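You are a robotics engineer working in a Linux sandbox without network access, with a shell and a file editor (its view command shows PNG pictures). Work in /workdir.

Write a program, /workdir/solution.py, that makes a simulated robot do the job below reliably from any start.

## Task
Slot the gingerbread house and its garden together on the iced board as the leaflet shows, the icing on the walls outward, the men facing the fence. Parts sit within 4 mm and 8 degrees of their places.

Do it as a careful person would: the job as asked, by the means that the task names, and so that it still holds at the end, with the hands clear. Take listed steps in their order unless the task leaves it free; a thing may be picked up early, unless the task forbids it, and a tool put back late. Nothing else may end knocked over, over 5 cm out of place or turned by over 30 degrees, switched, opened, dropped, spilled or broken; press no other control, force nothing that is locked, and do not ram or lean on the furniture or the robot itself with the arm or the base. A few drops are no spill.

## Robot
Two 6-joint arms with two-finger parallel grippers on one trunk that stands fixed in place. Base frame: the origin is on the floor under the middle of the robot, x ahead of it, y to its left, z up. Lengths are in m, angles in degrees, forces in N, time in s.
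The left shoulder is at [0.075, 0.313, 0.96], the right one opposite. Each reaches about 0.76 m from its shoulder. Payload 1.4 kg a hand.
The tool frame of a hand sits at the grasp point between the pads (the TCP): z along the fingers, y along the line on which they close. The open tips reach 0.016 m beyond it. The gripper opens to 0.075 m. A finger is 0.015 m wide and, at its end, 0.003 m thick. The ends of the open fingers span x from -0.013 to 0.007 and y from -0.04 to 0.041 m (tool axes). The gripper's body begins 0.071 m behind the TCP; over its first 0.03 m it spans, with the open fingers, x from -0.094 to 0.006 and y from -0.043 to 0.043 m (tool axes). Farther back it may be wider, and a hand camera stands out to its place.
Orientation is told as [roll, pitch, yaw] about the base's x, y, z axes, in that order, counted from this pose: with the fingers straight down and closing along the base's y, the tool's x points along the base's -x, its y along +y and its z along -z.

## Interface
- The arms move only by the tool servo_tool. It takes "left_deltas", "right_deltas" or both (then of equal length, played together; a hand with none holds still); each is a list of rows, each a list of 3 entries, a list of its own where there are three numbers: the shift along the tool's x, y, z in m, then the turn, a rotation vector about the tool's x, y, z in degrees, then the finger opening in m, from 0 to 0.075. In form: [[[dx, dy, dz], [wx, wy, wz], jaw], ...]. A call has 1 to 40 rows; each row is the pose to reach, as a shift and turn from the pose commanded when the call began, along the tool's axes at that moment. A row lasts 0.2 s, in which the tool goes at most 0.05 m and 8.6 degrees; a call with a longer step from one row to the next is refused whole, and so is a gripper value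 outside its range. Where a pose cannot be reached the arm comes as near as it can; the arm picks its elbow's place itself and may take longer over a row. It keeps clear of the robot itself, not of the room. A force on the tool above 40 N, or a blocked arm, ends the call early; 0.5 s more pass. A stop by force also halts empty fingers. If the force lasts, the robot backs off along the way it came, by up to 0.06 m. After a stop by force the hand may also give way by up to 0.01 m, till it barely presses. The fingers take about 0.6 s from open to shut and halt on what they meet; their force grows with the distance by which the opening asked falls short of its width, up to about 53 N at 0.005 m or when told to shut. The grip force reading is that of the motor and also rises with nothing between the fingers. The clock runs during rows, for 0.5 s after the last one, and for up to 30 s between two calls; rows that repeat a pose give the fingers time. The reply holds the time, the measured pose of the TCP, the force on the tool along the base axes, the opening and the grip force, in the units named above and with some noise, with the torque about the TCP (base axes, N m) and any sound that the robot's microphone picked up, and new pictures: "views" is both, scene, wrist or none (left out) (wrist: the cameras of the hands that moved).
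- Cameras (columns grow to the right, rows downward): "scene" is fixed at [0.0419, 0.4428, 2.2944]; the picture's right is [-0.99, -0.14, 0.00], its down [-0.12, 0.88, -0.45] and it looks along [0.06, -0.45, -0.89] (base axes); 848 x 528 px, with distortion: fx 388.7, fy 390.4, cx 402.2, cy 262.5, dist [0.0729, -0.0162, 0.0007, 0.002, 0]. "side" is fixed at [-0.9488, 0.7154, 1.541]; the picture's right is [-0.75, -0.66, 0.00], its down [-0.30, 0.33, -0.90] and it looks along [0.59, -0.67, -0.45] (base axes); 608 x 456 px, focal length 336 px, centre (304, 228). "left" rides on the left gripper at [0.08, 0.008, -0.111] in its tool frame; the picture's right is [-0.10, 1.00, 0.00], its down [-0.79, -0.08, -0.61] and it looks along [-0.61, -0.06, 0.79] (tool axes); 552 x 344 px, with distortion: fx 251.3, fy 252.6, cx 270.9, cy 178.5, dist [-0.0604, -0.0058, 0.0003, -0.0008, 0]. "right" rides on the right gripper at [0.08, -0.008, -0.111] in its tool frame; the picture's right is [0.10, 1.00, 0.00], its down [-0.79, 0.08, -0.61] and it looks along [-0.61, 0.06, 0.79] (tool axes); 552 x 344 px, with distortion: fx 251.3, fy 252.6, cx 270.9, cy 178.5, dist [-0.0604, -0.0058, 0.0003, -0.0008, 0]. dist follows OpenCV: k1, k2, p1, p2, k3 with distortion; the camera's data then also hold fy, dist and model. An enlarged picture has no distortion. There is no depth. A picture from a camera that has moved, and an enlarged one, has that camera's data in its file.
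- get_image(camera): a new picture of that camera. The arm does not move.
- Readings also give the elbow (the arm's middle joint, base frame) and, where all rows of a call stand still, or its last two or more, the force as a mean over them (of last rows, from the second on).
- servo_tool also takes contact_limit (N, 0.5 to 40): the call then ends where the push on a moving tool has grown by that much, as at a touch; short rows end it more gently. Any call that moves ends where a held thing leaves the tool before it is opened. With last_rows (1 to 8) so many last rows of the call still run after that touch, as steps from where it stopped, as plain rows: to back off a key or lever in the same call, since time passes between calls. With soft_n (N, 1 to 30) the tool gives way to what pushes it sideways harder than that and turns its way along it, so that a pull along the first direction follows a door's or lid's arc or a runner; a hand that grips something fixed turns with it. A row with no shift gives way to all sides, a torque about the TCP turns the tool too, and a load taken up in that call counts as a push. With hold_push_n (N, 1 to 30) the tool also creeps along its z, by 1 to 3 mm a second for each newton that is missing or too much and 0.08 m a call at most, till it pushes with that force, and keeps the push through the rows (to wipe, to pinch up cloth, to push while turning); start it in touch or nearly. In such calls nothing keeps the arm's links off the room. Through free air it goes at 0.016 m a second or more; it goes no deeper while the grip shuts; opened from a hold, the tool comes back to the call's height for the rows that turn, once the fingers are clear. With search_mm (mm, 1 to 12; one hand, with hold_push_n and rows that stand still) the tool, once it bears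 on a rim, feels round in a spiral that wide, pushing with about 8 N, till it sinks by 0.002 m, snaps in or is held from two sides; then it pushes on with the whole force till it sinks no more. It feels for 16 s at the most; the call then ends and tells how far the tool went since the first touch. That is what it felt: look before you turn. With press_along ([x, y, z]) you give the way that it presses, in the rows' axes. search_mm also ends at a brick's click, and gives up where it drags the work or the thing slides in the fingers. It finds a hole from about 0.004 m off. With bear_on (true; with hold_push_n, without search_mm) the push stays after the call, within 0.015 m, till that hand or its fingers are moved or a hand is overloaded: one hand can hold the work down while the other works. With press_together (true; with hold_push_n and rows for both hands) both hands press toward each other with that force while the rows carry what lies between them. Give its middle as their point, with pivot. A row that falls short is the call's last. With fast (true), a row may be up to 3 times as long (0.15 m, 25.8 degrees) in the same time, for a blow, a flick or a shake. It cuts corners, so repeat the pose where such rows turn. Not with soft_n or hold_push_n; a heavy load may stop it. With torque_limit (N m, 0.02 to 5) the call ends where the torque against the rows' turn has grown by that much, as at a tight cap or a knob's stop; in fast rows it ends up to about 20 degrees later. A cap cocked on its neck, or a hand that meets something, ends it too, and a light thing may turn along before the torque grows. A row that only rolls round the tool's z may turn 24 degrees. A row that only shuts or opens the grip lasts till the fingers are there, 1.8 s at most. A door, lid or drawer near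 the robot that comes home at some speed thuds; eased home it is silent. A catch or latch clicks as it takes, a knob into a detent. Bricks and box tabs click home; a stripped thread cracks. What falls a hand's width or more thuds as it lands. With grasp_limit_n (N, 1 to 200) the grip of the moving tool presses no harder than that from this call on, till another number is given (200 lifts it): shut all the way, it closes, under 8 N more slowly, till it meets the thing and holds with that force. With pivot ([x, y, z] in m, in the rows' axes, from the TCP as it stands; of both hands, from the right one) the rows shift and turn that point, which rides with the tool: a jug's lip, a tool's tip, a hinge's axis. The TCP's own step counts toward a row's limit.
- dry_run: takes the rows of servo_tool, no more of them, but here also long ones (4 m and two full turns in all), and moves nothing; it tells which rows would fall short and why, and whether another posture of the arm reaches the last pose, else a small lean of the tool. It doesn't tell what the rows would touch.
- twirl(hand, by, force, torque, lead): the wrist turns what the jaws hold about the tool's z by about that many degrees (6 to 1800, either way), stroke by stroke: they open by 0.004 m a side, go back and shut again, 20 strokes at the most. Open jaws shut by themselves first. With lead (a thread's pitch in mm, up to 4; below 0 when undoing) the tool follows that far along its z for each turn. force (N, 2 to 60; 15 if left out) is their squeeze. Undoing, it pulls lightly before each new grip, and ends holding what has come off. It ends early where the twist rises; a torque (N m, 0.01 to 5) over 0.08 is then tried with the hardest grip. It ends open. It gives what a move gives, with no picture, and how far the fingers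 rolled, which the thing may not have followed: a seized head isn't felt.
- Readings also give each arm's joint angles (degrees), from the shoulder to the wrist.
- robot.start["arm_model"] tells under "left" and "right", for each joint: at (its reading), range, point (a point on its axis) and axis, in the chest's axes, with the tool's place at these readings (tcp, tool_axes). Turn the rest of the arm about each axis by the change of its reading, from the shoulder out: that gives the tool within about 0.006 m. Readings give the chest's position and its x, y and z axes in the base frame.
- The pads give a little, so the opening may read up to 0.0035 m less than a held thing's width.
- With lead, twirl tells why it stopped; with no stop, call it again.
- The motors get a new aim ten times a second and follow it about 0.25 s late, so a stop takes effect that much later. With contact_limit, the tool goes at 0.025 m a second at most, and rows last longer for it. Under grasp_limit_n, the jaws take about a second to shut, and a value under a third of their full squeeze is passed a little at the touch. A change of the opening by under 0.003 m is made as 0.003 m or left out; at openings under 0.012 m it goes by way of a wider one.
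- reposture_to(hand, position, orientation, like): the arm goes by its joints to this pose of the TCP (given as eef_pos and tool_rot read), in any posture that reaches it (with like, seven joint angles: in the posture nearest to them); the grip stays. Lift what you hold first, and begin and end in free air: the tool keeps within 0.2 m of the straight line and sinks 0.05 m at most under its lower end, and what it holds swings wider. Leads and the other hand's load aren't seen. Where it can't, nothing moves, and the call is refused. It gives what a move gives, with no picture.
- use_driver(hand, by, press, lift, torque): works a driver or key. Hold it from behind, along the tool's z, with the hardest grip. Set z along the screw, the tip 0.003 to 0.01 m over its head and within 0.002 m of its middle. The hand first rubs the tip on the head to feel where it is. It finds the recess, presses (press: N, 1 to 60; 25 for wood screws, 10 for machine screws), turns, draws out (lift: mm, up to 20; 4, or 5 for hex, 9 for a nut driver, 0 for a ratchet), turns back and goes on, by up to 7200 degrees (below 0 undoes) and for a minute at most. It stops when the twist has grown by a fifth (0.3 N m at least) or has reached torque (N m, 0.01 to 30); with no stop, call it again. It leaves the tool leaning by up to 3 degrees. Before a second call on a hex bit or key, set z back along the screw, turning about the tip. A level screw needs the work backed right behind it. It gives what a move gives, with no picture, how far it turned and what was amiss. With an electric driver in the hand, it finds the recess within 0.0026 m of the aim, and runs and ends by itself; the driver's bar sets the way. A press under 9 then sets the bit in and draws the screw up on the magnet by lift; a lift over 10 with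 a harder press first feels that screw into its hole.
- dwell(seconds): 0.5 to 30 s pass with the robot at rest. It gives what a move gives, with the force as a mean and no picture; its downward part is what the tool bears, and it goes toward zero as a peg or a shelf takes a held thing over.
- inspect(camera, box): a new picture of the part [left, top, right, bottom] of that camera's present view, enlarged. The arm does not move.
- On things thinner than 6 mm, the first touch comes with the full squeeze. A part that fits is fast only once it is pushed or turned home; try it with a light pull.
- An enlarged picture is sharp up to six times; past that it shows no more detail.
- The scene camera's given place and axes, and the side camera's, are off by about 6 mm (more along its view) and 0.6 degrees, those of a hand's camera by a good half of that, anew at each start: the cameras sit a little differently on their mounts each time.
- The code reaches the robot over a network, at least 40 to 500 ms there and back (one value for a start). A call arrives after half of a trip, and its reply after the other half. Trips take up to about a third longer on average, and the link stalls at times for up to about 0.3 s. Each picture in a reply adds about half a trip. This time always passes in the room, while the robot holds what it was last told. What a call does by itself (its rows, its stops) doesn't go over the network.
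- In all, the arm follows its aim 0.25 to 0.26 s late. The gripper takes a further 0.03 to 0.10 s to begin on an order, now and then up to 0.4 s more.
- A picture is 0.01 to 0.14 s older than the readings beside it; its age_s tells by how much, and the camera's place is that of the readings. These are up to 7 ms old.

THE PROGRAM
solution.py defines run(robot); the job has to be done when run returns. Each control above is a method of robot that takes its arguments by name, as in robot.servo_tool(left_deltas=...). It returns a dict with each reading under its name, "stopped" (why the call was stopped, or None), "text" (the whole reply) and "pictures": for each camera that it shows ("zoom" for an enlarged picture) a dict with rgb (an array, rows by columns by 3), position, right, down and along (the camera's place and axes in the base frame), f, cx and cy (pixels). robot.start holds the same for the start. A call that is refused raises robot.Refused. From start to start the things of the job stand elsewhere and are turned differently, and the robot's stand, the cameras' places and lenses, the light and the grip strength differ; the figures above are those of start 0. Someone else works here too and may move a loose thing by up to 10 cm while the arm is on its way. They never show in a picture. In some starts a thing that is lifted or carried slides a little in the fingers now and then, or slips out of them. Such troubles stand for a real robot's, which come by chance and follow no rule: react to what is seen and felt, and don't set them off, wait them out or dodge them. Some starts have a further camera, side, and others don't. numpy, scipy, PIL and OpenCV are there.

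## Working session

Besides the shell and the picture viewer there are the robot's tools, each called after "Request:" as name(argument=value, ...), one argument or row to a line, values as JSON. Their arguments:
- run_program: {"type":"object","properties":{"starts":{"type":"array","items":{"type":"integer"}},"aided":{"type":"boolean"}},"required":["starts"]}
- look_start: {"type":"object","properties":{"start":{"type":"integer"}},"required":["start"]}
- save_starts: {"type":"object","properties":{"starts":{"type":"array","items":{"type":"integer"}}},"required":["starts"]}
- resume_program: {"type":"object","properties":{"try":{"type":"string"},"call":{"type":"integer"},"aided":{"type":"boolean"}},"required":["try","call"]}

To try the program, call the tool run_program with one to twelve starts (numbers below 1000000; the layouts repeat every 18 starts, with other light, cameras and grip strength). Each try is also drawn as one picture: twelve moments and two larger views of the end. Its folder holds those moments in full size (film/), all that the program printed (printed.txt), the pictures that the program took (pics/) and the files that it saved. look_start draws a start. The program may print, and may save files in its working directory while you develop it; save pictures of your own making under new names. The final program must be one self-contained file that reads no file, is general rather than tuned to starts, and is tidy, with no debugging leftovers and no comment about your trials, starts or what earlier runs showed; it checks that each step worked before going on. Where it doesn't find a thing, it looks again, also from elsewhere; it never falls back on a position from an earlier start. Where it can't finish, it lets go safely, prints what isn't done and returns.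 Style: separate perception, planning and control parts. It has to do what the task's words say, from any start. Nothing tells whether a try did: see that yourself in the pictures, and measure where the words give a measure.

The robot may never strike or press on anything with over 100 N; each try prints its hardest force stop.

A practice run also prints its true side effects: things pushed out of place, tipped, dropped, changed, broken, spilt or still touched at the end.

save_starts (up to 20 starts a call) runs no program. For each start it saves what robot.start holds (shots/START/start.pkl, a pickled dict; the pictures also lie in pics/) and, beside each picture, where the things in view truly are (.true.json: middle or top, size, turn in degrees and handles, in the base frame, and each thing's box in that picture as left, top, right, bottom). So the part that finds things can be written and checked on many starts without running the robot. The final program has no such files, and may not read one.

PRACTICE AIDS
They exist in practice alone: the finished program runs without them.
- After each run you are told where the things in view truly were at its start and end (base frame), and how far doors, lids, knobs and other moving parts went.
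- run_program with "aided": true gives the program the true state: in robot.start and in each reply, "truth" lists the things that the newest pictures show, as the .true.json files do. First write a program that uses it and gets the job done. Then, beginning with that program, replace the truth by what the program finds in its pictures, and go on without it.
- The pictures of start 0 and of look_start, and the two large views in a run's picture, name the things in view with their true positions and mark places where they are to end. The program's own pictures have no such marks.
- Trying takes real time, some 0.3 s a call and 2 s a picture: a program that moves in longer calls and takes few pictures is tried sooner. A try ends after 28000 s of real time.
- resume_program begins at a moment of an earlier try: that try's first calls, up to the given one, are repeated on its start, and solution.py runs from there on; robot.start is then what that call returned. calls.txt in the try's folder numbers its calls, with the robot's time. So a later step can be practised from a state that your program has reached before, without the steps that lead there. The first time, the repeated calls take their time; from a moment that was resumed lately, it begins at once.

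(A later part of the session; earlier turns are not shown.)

View /workdir/v/a.png

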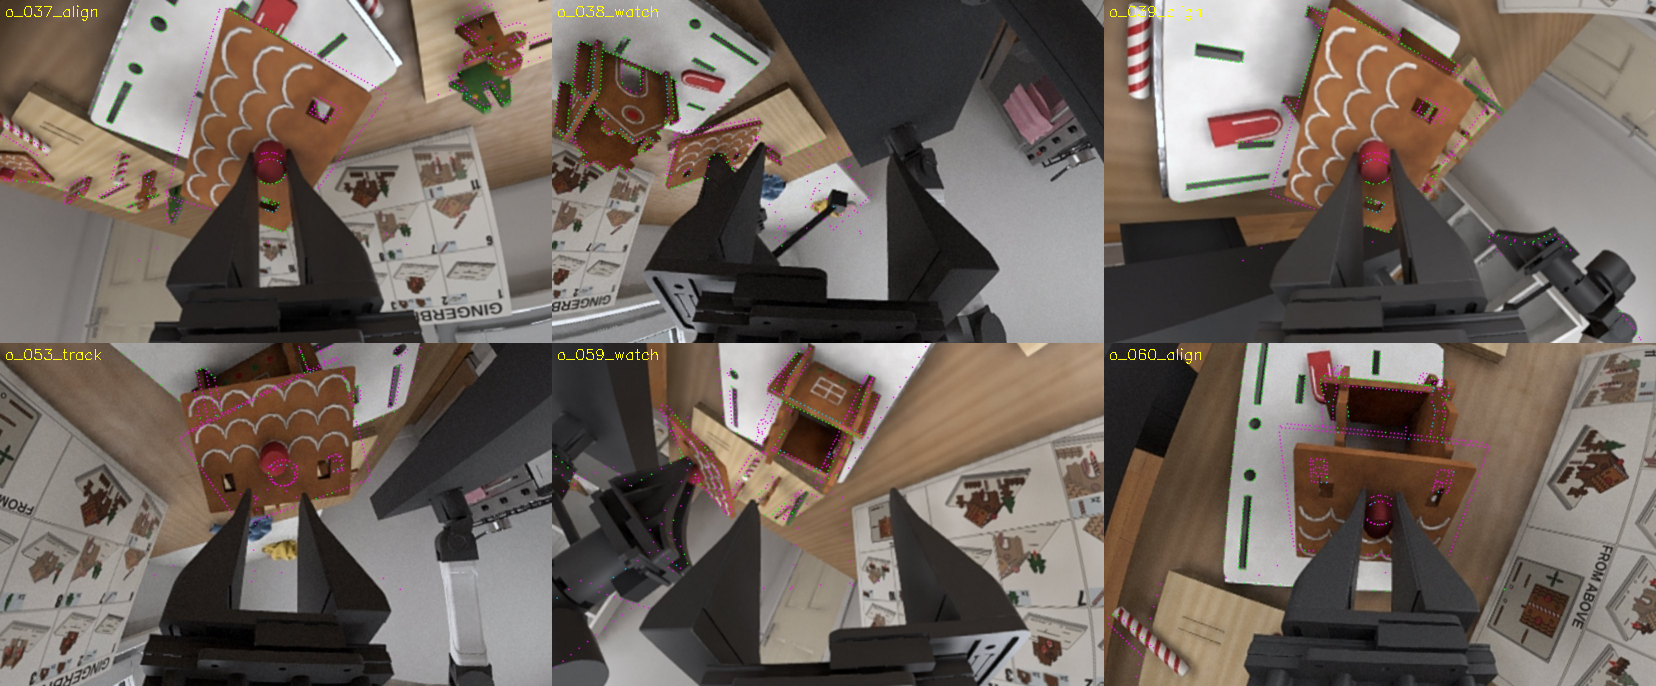

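```bash
cd /workdir && wc -l src/* exp/* && ls runs
```

```text
   213 src/a_geometry.py
   158 src/b_kit.py
   118 src/b_robot.py
   323 src/c_perception.py
   272 src/d_world.py
   251 src/e_planning.py
   239 src/f_control.py
   293 src/g_job.py
    35 exp/e1.py
    30 exp/e2.py
    10 exp/e3.py
    13 exp/keep.py
    90 exp/sim.py
    14 exp/snap.py
    94 exp/trace.py
    15 exp/yaws.py
  2168 total
002_start1
003_start0
004_start0
005_start0
006_start0
007_start0
008_start0
009_start14
010_start0
011_start10
011_start14
011_start15
012_start14
013_start14
014_start14
015_start14
016_start14
017_start14
018_start14
019_start14
019_start32
019_start50
020_start14
020_start4
020_start6
020_start8
021_start1
021_start10
021_start14
021_start15
```

```bash
cd /workdir && cat src/a_geometry.py src/b_kit.py src/b_robot.py
```

```text
"""Build the gingerbread house and its garden on the iced board, in the leaflet's order.

Parts of this file: geometry, the kit's shapes, perception, planning, control, and the job.
Lengths are in metres and angles in radians, except where a name or comment says mm or degrees.
"""
import functools

import cv2
import numpy as np
from scipy.spatial.transform import Rotation

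# ======================================================================================
# Geometry
# ======================================================================================

MM = 1e-3
DEG = np.pi / 180
UP = np.array([0.0, 0.0, 1.0])
FINGERS_DOWN = np.diag([-1.0, 1.0, -1.0, 1.0])


class Setback(Exception):
    """A step did not work out."""


def pose(x=0.0, y=0.0, z=0.0, yaw=0.0, pitch=0.0, roll=0.0):
    """4 x 4 pose from a place and from turns about the fixed x (roll), y (pitch) and z (yaw) axes."""
    T = np.eye(4)
    T[:3, :3] = Rotation.from_euler("xyz", [roll, pitch, yaw]).as_matrix()
    T[:3, 3] = x, y, z
    return T


def placed(x, y, z=0.0, yaw=0.0):
    """The same for a level pose in millimetres and degrees."""
    return pose(x * MM, y * MM, z * MM, yaw * DEG)


def inverse(T):
    out = np.eye(4)
    out[:3, :3] = T[:3, :3].T
    out[:3, 3] = -T[:3, :3].T @ T[:3, 3]
    return out


def apply(T, points):
    """Points moved by one pose, or by each of an array of poses."""
    if T.ndim == 2:
        return np.asarray(points) @ T[:3, :3].T + T[:3, 3]
    return points @ T[:, :3, :3].transpose(0, 2, 1) + T[:, None, :3, 3]


def from_step(step):
    """Pose from six numbers: a shift and a rotation vector."""
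    T = np.eye(4)
    T[:3, :3] = Rotation.from_rotvec(step[3:]).as_matrix()
    T[:3, 3] = step[:3]
    return T


def to_step(T):
    return np.r_[T[:3, 3], Rotation.from_matrix(T[:3, :3]).as_rotvec()]


def gap(A, B):
    """The step that leads from pose A to pose B, in A's axes."""
    return to_step(inverse(A) @ B)


def blend(A, B, share):
    return A @ from_step(gap(A, B) * share)


def shifted(T, shift):
    out = T.copy()
    out[..., :3, 3] += shift
    return out


def yaw_of(T):
    return np.arctan2(T[1, 0], T[0, 0])


def wrap(angle):
    return (angle + np.pi) % (2 * np.pi) - np.pi


def unit(v):
    return v / np.maximum(np.linalg.norm(v, axis=-1, keepdims=True), 1e-12)


def spread(shift_mm, turn_deg):
    """Six standard deviations of a pose, each given as one number or as three."""
    return np.r_[np.ones(3) * shift_mm * MM, np.ones(3) * turn_deg * DEG]


class Prism:
    """A flat outline with holes (mm), drawn out along one axis from `low` to `high` (mm)."""

    AXES = {"z": np.eye(3), "y": np.array([[1.0, 0, 0], [0, 0, 1], [0, 1, 0]]),
            "x": np.array([[0.0, 1, 0], [0, 0, 1], [1, 0, 0]])}

    def __init__(self, outline, holes, axis, low, high, colour):
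        self.rings = [self._wound(outline, 1)] + [self._wound(hole, -1) for hole in holes]
        self.axes = self.AXES[axis]
        self.low, self.high, self.colour = low * MM, high * MM, colour
        self.starts = np.vstack(self.rings)
        self.sides = np.vstack([np.roll(ring, -1, 0) - ring for ring in self.rings])
        self.box = np.array([[*self.starts.min(0), self.low], [*self.starts.max(0), self.high]])

    @staticmethod
    def _wound(ring, sense):
        ring = np.array(ring, float) * MM
        after = np.roll(ring, -1, 0)
        area = np.sum(ring[:, 0] * after[:, 1] - ring[:, 1] * after[:, 0])
        return ring if area * sense > 0 else ring[::-1]

    def edges(self):
        """Each convex edge as (start, end, normal of one face, normal of the other, is a hole's edge)."""
        for number, ring in enumerate(self.rings):
            after = np.roll(ring, -1, 0)
            along = unit(after - ring)
            normals = np.c_[along[:, 1], -along[:, 0], np.zeros(len(ring))]
            for i in range(len(ring)):
                found = [([*ring[i], level], [*after[i], level], cap * UP, normals[i])
                         for level, cap in ((self.low, -1), (self.high, 1))]
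                if np.cross(normals[i - 1], normals[i])[2] > 1e-3:
                    found.append(([*ring[i], self.low], [*ring[i], self.high], normals[i - 1], normals[i]))
                for edge in found:
                    yield (*(np.array(edge) @ self.axes), number > 0)

    def _covers(self, flat):
        """Whether points of the outline's plane lie on the material."""
        rel = flat[:, None, :] - self.starts
        rise = self.sides[:, 1]
        spans = (rel[..., 1] < 0) != (rel[..., 1] < rise)
        left = rel[..., 0] < self.sides[:, 0] * rel[..., 1] / np.where(rise == 0, 1, rise)
        return (spans & left).sum(1) % 2 == 1

    def hides(self, eye, points):
        """Whether the prism lies between the eye and each point."""
        eye, rays = self.axes @ eye, (points - eye) @ self.axes.T
        ends = (self.box[:, None, :] - eye) / np.where(np.abs(rays) < 1e-9, 1e-9, rays)
        enter, leave = np.maximum(ends.min(0).max(1), 0), np.minimum(ends.max(0).min(1), 1)
        hidden = enter < leave
        if hidden.any():
            first = eye[:2] + rays[hidden, :2] * enter[hidden, None]
            run = rays[hidden, :2] * (leave - enter)[hidden, None]
            rel = self.starts - first[:, None, :]
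            det = run[:, None, 0] * self.sides[:, 1] - run[:, None, 1] * self.sides[:, 0]
            det = np.where(np.abs(det) < 1e-15, 1e-15, det)
            on_run = (rel[..., 0] * self.sides[:, 1] - rel[..., 1] * self.sides[:, 0]) / det
            on_side = (rel[..., 0] * run[:, None, 1] - rel[..., 1] * run[:, None, 0]) / det
            crosses = ((on_run >= 0) & (on_run <= 1) & (on_side >= 0) & (on_side <= 1)).any(1)
            hidden[hidden] = crosses | self._covers(first + run / 2)
        return hidden

    def distance(self, points):
        """How far each point is from the prism; negative inside."""
        local = points @ self.axes.T
        rel = local[:, None, :2] - self.starts
        share = np.clip((rel * self.sides).sum(2) / (self.sides ** 2).sum(1), 0, 1)
        flat = np.linalg.norm(rel - share[..., None] * self.sides, axis=2).min(1)
        flat = np.where(self._covers(local[:, :2]), -flat, flat)
        deep = np.maximum(self.low - local[:, 2], local[:, 2] - self.high)
        return np.hypot(np.maximum(flat, 0), np.maximum(deep, 0)) + np.minimum(np.maximum(flat, deep), 0)


class Shape:
    """Prisms that make one rigid thing, with points strung along its edges for matching to pictures."""

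    def __init__(self, *prisms, spacing=1.0):
        self.prisms = prisms
        rows, colours = [], []
        for prism in prisms:
            for start, end, first, second, in_hole in prism.edges():
                length = np.linalg.norm(end - start)
                count = max(1, int(length / (spacing * MM)))
                for k in range(count):
                    share = (k + 0.5) / count
                    rows.append(np.r_[start + (end - start) * share, (end - start) / length, first, second,
                                      in_hole, min(share, 1 - share) * length, length / count])
                    colours.append(prism.colour)
        rows = np.array(rows)
        self.points, self.along, self.first, self.second = (rows[:, k:k + 3] for k in (0, 3, 6, 9))
        self.in_hole, self.to_corner, self.pitch = rows[:, 12] > 0, rows[:, 13], rows[:, 14]
        self.colours = np.array(colours)
        corners = np.vstack([prism.box @ prism.axes for prism in prisms])
        self.box = np.array([corners.min(0), corners.max(0)])
        self.sparse = self.points[::max(1, len(self.points) // 150)]

    def distance(self, points):
        return np.min([prism.distance(points) for prism in self.prisms], axis=0)


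class Body:
    """A frame that hangs on another frame (or on the robot's base), with a shape if it is a thing."""

    def __init__(self, name, shape=None, local=None, parent=None):
        self.name, self.shape, self.parent = name, shape, parent
        self.local = np.eye(4) if local is None else local

    @property
    def world(self):
        return self.local if self.parent is None else self.parent.world @ self.local

    def hangs_on(self, other):
        return self is other or (self.parent is not None and self.parent.hangs_on(other))

    def hang_on(self, parent):
        """Change the parent without moving."""
        world = self.world
        self.parent, self.local = parent, world if parent is None else inverse(parent.world) @ world


# ======================================================================================
# The kit: shapes of its parts, and their places in the racks and on the board (mm)
# ======================================================================================
# A biscuit's frame: origin in the middle of its foot, x along it, z up, icing toward -y.
# The board's frame: origin in the middle of its top, x along it, the fence toward -y.
# A rack's frame: origin on its top under the gable, axes as those of the biscuits in it.

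WHITE, WOOD, GINGER, RED, GREEN, CANDY, BLACK = range(7)
THICK = 7.0
SLOT = 8.0
SLOT_DEPTH = 12.0
ROOF_PITCH = 40 * DEG
APEX = 125.0


def mirrored(half):
    return [*half, *((-x, y) for x, y in half[::-1] if x != 0)]


def rectangle(x, y, width, depth):
    return [(x + a * width / 2, y + b * depth / 2) for a, b in ((-1, -1), (1, -1), (1, 1), (-1, 1))]


def arc(x, y, radius, first=0, last=345, count=24):
    return [(x + radius * np.cos(a), y + radius * np.sin(a)) for a in np.linspace(first, last, count) * DEG]


def biscuit(half, holes=(), colour=GINGER):
    return Shape(Prism(mirrored(half), holes, "y", -THICK / 2, THICK / 2, colour))


def on_slope(down, out):
    """The point of a gable's outline that lies so far down from its apex and so far out from its slope."""
    cos, sin = np.cos(ROOF_PITCH), np.sin(ROOF_PITCH)
    return down * cos + out * sin, APEX - down * sin + out * cos


def gable(holes):
    peg = [on_slope(*p) for p in ((30.5, 0), (30.5, 7), (28, 10), (21, 10), (18.5, 7), (18.5, 0))]
    return biscuit([(55, 0), (56, 2), (56, 78), (44.2, 87.9), (44.2, 48), (35.8, 48), (35.8, 84), (34.5, 96),
                    *peg, (0, APEX)], holes)


def rack_shape(side, slots):
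    holes = [arc(side * x, y, 6.7) if length is None else rectangle(side * x, y, length, SLOT)
             for x, y, length in slots]
    return Shape(Prism(rectangle(side * 45, -110, 240, 280), holes, "z", -17, 0, WOOD))


DOOR_GABLE = gable([mirrored([(12, 12), *arc(0, 47, 12, 0, 90, 4)[:-1], (0, 59)])])
WINDOW_GABLE = gable([])
WALL = biscuit([(30.6, 0), (31.8, 4), (31.8, 36), (40.2, 36), (40.2, 4), (41.4, 0), (52, 0), (52, 72)])
DOOR = biscuit([(11.5, 0), (12.5, 2), *arc(0, 44.5, 12.5, 0, 90, 5)[:-1], (0, 57)], colour=RED)
SHORT_TREE = biscuit([(13, 0), (14, 2), (14, 20), (28, 20), (17.5, 44), (22.5, 44), (12, 68), (5.4, 68),
                      (4.2, 64), (4.2, 44)], colour=GREEN)
TALL_TREE = biscuit([(4.2, 32), (4.2, 4), (5.4, 0), (14, 0), (14, 8), (28, 8), (17.5, 32), (22.5, 32), (12, 56),
                     (17, 56), (0, 86)], colour=GREEN)
MAN = biscuit([(15, 0), (16, 2), (16, 16), (14.5, 18), (9.5, 42), (20, 42), (24, 45), (25, 49), (24, 53), (20, 56),
               (6, 56), *arc(0, 66.5, 11.5, -40, 90, 7)[:-1], (0, 78)], [[(-3, 17), (3, 17), (0, 27)]])
FENCE = biscuit([(37, 0), (38, 2), (38, 36), (28.5, 46), (19, 36), (9.5, 46), (0, 36)])
POST = Shape(Prism(arc(0, 0, 6), [], "z", 0, 60, CANDY))
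RIDGE_STICK = Shape(Prism(arc(0, 0, 6), [], "x", -50, 50, CANDY))
# A roof's frame: origin in the middle of its underside, x toward the eave, y along the ridge.
ROOF_HOLE, KNOB = -20.0, -5.0
ROOF = Shape(Prism(rectangle(0, 0, 86, 112), [rectangle(ROOF_HOLE, y, 14.3, 9.2) for y in (-36, 36)], "z", 0, THICK,
                   GINGER),
             Prism(arc(KNOB, 0, 10), [], "z", THICK, 20, RED), Prism(arc(KNOB, 0, 8), [], "z", 20, 23, RED))

BOARD_SLOTS = [(0, 76, 113.4, SLOT), (0, 4, 113.4, SLOT), (19, -17, SLOT, 26.2), (-108, 35, 29.2, SLOT),
               (108, 20, 33.2, SLOT), (-70, -45, 33.2, SLOT), (-88, -90, 77.4, SLOT), (88, -90, 77.4, SLOT)]
BOARD = Shape(Prism([p for x, y, a in ((128, 98, 0), (-128, 98, 90), (-128, -98, 180), (128, -98, 270))
                     for p in arc(x, y, 12, a, a + 90, 4)],
                    [rectangle(*slot) for slot in BOARD_SLOTS] + [arc(x, -90, 6.7) for x in (-28, 28)],
                    "z", -SLOT_DEPTH, 0, WHITE))
RACK_SLOTS = [(0, 0, 114), (0, -60, 106), (115, -60, 33.2), (-15, -115, 78), (135, -115, None), (115, 0, 29.5)]
RACKS = {"left": rack_shape(1, RACK_SLOTS + [(70, -115, 26.5)]), "right": rack_shape(-1, RACK_SLOTS)}


# Where the fingers can pinch a slab to slide it: x, y, the width between them, and how high their tips are.
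BOARD_HANDLES = [(0, 40, 64, -9), (-40, 40, 64, -9), (40, 40, 64, -9), (-70, -67.5, 37, -9), (-70, -102, 16, -9),
                 (70, -102, 16, -9)]
RACK_HANDLES = [(5, -115, THICK, 8), (30, -30, 52, -9), (5, -87.5, 47, -9)]


class Slab(Body):
    """The board or a rack: it lies loose on the table, its top `height` above it."""

    def __init__(self, name, shape, height, handles):
        super().__init__(name, shape)
        self.height, self.handles = height * MM, np.array(handles) * MM
        self.found, self.lay_at = False, None

    def covers(self, point):
        local = apply(inverse(self.world), point)[:2]
        return bool(((local > self.shape.box[0, :2]) & (local < self.shape.box[1, :2])).all())


class Kind:
    """How one kind of part is held and put in.

    spots: where (x, z) the fingers may take it. width: what is then between them. headings: turns of the hand
    about the part's z. turns, rolls: turns about its z and its x that leave it as it was. It comes down along its z; it is
    clear of everything `rise` above its place, and has to find its opening `entry` above it. The fingers keep
    `room` from other things; below 0 their tips may graze what it lies on.
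    """

    def __init__(self, shape, spots, width=THICK, headings=(0, 180), tilt=55, turns=(0,), rise=22, entry=SLOT_DEPTH,
                 room=1, rolls=(0,)):
        self.shape, self.width, self.rise, self.entry, self.room = shape, width * MM, rise * MM, entry * MM, room * MM
        self.turns = np.array([pose(yaw=turn * DEG, roll=roll * DEG) for turn in turns for roll in rolls])
        self.grips = np.array([placed(x, 0, z, heading) @ pose(pitch=lean * DEG) @ FINGERS_DOWN
                               for x, z in spots for heading in headings for lean in range(-tilt, tilt + 1, 5)])


class Part(Body):
    """A piece of the kit. `home` is its place in its hand's rack, `goal` its place on the board."""

    def __init__(self, name, kind, hand, home, goal):
        super().__init__(name, kind.shape)
        self.kind, self.hand, self.goal = kind, hand, goal
        self.lies = self.shape in (ROOF, RIDGE_STICK)
        self.home = placed(SIDES[hand] * home[0], *home[1:])
        self.found = self.fitted = False
        self.slotted = not self.lies


def kit_parts():
    """All parts, in the order in which the leaflet puts them together."""
    either_way, any_way, foot = (0, 180), range(0, 360, 15), -SLOT_DEPTH
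    wall = Kind(WALL, [(0, 66), (-12, 66), (12, 66)], rise=94, entry=84)
    door = Kind(DOOR, [(0, 52), (-5, 52), (5, 52), (-9, 50), (9, 50)], turns=either_way)
    roof = Kind(ROOF, [(KNOB, 23)], 20, any_way, 40, rise=24, entry=10)
    stick = Kind(RIDGE_STICK, [(x, 11) for x in (0, -16, 16, -32, 32)], 12, tilt=30, turns=either_way, rise=20,
                 entry=4, room=-2.5, rolls=(0, -10, 10, -20, 20))
    short_tree = Kind(SHORT_TREE, [(0, 48)], turns=either_way)
    tall_tree = Kind(TALL_TREE, [(0, 76)], turns=either_way, rise=66, entry=56)
    man, fence = Kind(MAN, [(0, 68)]), Kind(FENCE, [(0, 35)], turns=either_way)
    post = Kind(POST, [(0, 52)], 12, any_way, 30, any_way)
    slope = placed(0, 0, APEX + foot) @ pose(pitch=ROOF_PITCH) @ placed(24.5 - ROOF_HOLE, 0)
    return [
        Part("door gable", Kind(DOOR_GABLE, [(0, 113)]), "left", (0, 0, foot), placed(0, 4, foot)),
        Part("window gable", Kind(WINDOW_GABLE, [(0, 113)]), "right", (0, 0, foot), placed(0, 76, foot, 180)),
        Part("left wall", wall, "left", (0, -60, foot), placed(-40, 40, 0, -90)),
        Part("right wall", wall, "right", (0, -60, foot), placed(40, 40, 0, 90)),
        Part("door", door, "left", (70, -115, foot), placed(19, -17, foot, 90)),
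        Part("left roof", roof, "left", (0, -190, 0, 0), placed(0, 40, 0, 180) @ slope),
        Part("right roof", roof, "right", (0, -190, 0, 0), placed(0, 40) @ slope),
        Part("ridge stick", stick, "right", (115, -195, 6, 90), placed(0, 40, APEX + foot + 7, 90)),
        Part("short tree", short_tree, "left", (115, 0, foot), placed(-108, 35, foot)),
        Part("tall tree", tall_tree, "right", (115, 0, foot), placed(-108, 35, 0, 90)),
        Part("left man", man, "left", (115, -60, foot), placed(-70, -45, foot)),
        Part("right man", man, "right", (115, -60, foot), placed(108, 20, foot)),
        Part("left fence", fence, "left", (-15, -115, foot), placed(-88, -90, foot)),
        Part("right fence", fence, "right", (-15, -115, foot), placed(88, -90, foot)),
        Part("left post", post, "left", (135, -115, foot), placed(-28, -90, foot)),
        Part("right post", post, "right", (135, -115, foot), placed(28, -90, foot))]


# ======================================================================================
# The robot: links of an arm, and the shape of a gripper
# ======================================================================================
# Joints: base turn, shoulder, elbow, wrist pitch, wrist yaw, roll. `side` is 1 for left, -1 for right.

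SIDES = {"left": 1, "right": -1}
ARM_BASE = np.array([0.06, 0.3, 0.96])
SHOULDER_OUT, UPPER_ARM, WRIST, HAND_LENGTH, TCP_OUT = 0.02, 0.264, 0.074, 0.1663, 0.044
FOREARM, FOREARM_BEND = np.hypot(0.245, 0.06), np.arctan2(0.06, 0.245)
JOINT_RANGE = np.array([[-148, 173], [-88, 118], [26, 175], [-88, 88], [2, 178], [-118, 118]]) * DEG
CAMERA_MOUNTS = {"left": from_step([0.08, 0.008, -0.11, -0.4965, -0.546, 1.6025]),
                 "right": from_step([0.08, -0.008, -0.11, -0.5335, -0.483, 1.416])}
WIDE_OPEN = 0.075
RELEASE = 0.009
TABLE_HEIGHT = ARM_BASE[2] - 0.22


def dot(a, b):
    return (a * b).sum(-1)


def arm_plane(azimuth):
    """The level directions along the arm and across it."""
    cos, sin = np.cos(azimuth), np.sin(azimuth)
    return np.stack([cos, sin, 0 * cos], -1), np.stack([-sin, cos, 0 * cos], -1)


def tool_pose(side, joints):
    """Pose of the tool for one set of joint angles or for an array of them."""
    turn, shoulder, elbow, pitch, yaw, roll = (np.asarray(joints)[..., k, None] for k in range(6))
    out, across = arm_plane(-side * turn[..., 0])
    fore, lean, swing = shoulder + elbow - FOREARM_BEND, np.pi - shoulder - elbow - pitch, side * (yaw - np.pi / 2)
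    down = np.sin(lean) * out - np.cos(lean) * UP
    wrist = (ARM_BASE * [1, side, 1] + (SHOULDER_OUT + UPPER_ARM * np.sin(shoulder) + FOREARM * np.sin(fore)) * out
             + (UPPER_ARM * np.cos(shoulder) + FOREARM * np.cos(fore)) * UP + WRIST * down)
    z = np.cos(swing) * down + np.sin(swing) * across
    back = -np.cos(lean) * out - np.sin(lean) * UP
    x = np.cos(roll) * back - side * np.sin(roll) * np.cross(z, back)
    T = np.zeros(z.shape[:-1] + (4, 4))
    T[..., :3, :] = np.stack([x, np.cross(z, x), z, wrist + HAND_LENGTH * z + TCP_OUT * x], -1)
    T[..., 3, 3] = 1
    return T


def joint_angles(side, T):
    """Joint angles for one pose of the tool or for an array of them. Out of reach, the arm is straight."""
    x, z = T[..., :3, 0], T[..., :3, 2]
    wrist = T[..., :3, 3] - HAND_LENGTH * z - TCP_OUT * x - ARM_BASE * [1, side, 1]
    azimuth = np.arctan2(wrist[..., 1], wrist[..., 0])
    out, across = arm_plane(azimuth)
    lean = np.arctan2(dot(z, out), -z[..., 2])
    far = dot(wrist, out) - SHOULDER_OUT - WRIST * np.sin(lean)
    high = wrist[..., 2] + WRIST * np.cos(lean)
    bend = np.arccos(np.clip((far ** 2 + high ** 2 - UPPER_ARM ** 2 - FOREARM ** 2) / (2 * UPPER_ARM * FOREARM), -1, 1))
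    shoulder = np.arctan2(far, high) - np.arctan2(FOREARM * np.sin(bend), UPPER_ARM + FOREARM * np.cos(bend))
    elbow = bend + FOREARM_BEND
    back = -np.cos(lean)[..., None] * out - np.sin(lean)[..., None] * UP
    return np.stack([-side * azimuth, shoulder, elbow, np.pi - shoulder - elbow - lean,
                     np.pi / 2 + side * np.arcsin(np.clip(dot(z, across), -1, 1)),
                     -side * np.arctan2(dot(x, np.cross(z, back)), dot(x, back))], -1)


def joint_margin(joints):
    """Degrees by which the joints keep off their stops, and the elbow off the straight arm."""
    stops = np.minimum(joints - JOINT_RANGE[:, 0], JOINT_RANGE[:, 1] - joints).min(-1)
    return np.minimum(stops, (joints[..., 2] - FOREARM_BEND) / 2 - 6 * DEG) / DEG


def jacobian(side, joints):
    """Shift and turn of the tool, in its own axes, for a unit turn of each joint."""
    here = tool_pose(side, joints)
    return np.array([gap(here, T) for T in tool_pose(side, joints + np.eye(6) * 1e-5)]).T / 1e-5


# A finger (mm, tool frame): the x of its flat front, its thickness by z, and the x of its back by z.
FINGER_FRONT, FINGER_END = 5.4, 13.7
FINGER_THICKNESS = [(2.9, FINGER_END), (2.9, 12), (7.6, -14), (14.4, -30), (22.7, -50), (23.3, -58), (23.3, -66)]
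FINGER_BACK = [(-6.6, FINGER_END), (-9.4, 10), (-18.1, 0), (-27.9, -15), (-37.4, -30), (-48.5, -45), (-72, -55),
               (-94, -66)]


def finger_shape(side):
    """The two faces of a finger that make its outline for the hand's camera, with its pad at y = 0."""
    front = [(0, -66), (0, FINGER_END), *((side * y, z) for y, z in FINGER_THICKNESS)]
    pad = [(FINGER_FRONT, -66), (FINGER_FRONT, FINGER_END), *FINGER_BACK]
    return Shape(Prism(front, [], "x", FINGER_FRONT - 0.2, FINGER_FRONT, BLACK),
                 Prism(pad, [], "y", min(0, side * 0.2), max(0, side * 0.2), BLACK))


FINGERS = {side: finger_shape(side) for side in (-1, 1)}
GRIPPER = Shape(Prism([(FINGER_FRONT, -66), (FINGER_FRONT, FINGER_END), *FINGER_BACK], [], "y", -11, 11, BLACK),
                Prism([(8, -50), (8, -110), (-8, -110), (-8, -280), (-80, -280), (-80, -110), (-94, -110), (-94, -60),
                       (-60, -50)], [], "y", -45, 45, BLACK),
                Prism(rectangle(85, -122, 46, 48), [], "y", -32, 32, BLACK), spacing=10)
TRUNK = Body("trunk", Shape(Prism(rectangle(40, 0, 250, 900), [], "z", 790, 862, BLACK),
                            *(Prism(arc(60, y, 55, 0, 315, 8), [], "z", 862, 1020, BLACK) for y in (-300, 300)),
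                            Prism(rectangle(-40, 0, 140, 140), [], "z", 0, 1500, BLACK), spacing=200))


def box_points(low, high, spacing):
    axes = [np.linspace(a, b, int(np.ceil((b - a) / spacing)) + 1) for a, b in zip(low, high)]
    grid = np.stack(np.meshgrid(*axes), -1).reshape(-1, 3)
    return grid[((grid == low) | (grid == high)).any(1)]


@functools.lru_cache
def gripper_points(opening):
    """Points over the outside of the fingers, the gripper's body and its camera."""
    parts = [box_points((-94, -45, -110), (8, 45, -70), 15), box_points((-80, -38, -200), (-8, 38, -110), 24),
             box_points((62, -32, -146), (108, 32, -98), 12)]
    for z in (16, 12, 8, 4, 0, -5, -10, -16, -22, -29, -36, -44, -52, -60):
        thick, back = (np.interp(-z, [-p[1] for p in line], [p[0] for p in line])
                       for line in (FINGER_THICKNESS, FINGER_BACK))
        ring = box_points((back, 0, z), (FINGER_FRONT + 1, thick, z), 6 if z > -20 else 10) + [0, opening / MM / 2, 0]
        parts += [ring, ring * [1, -1, 1]]
    return np.vstack(parts) * MM
```

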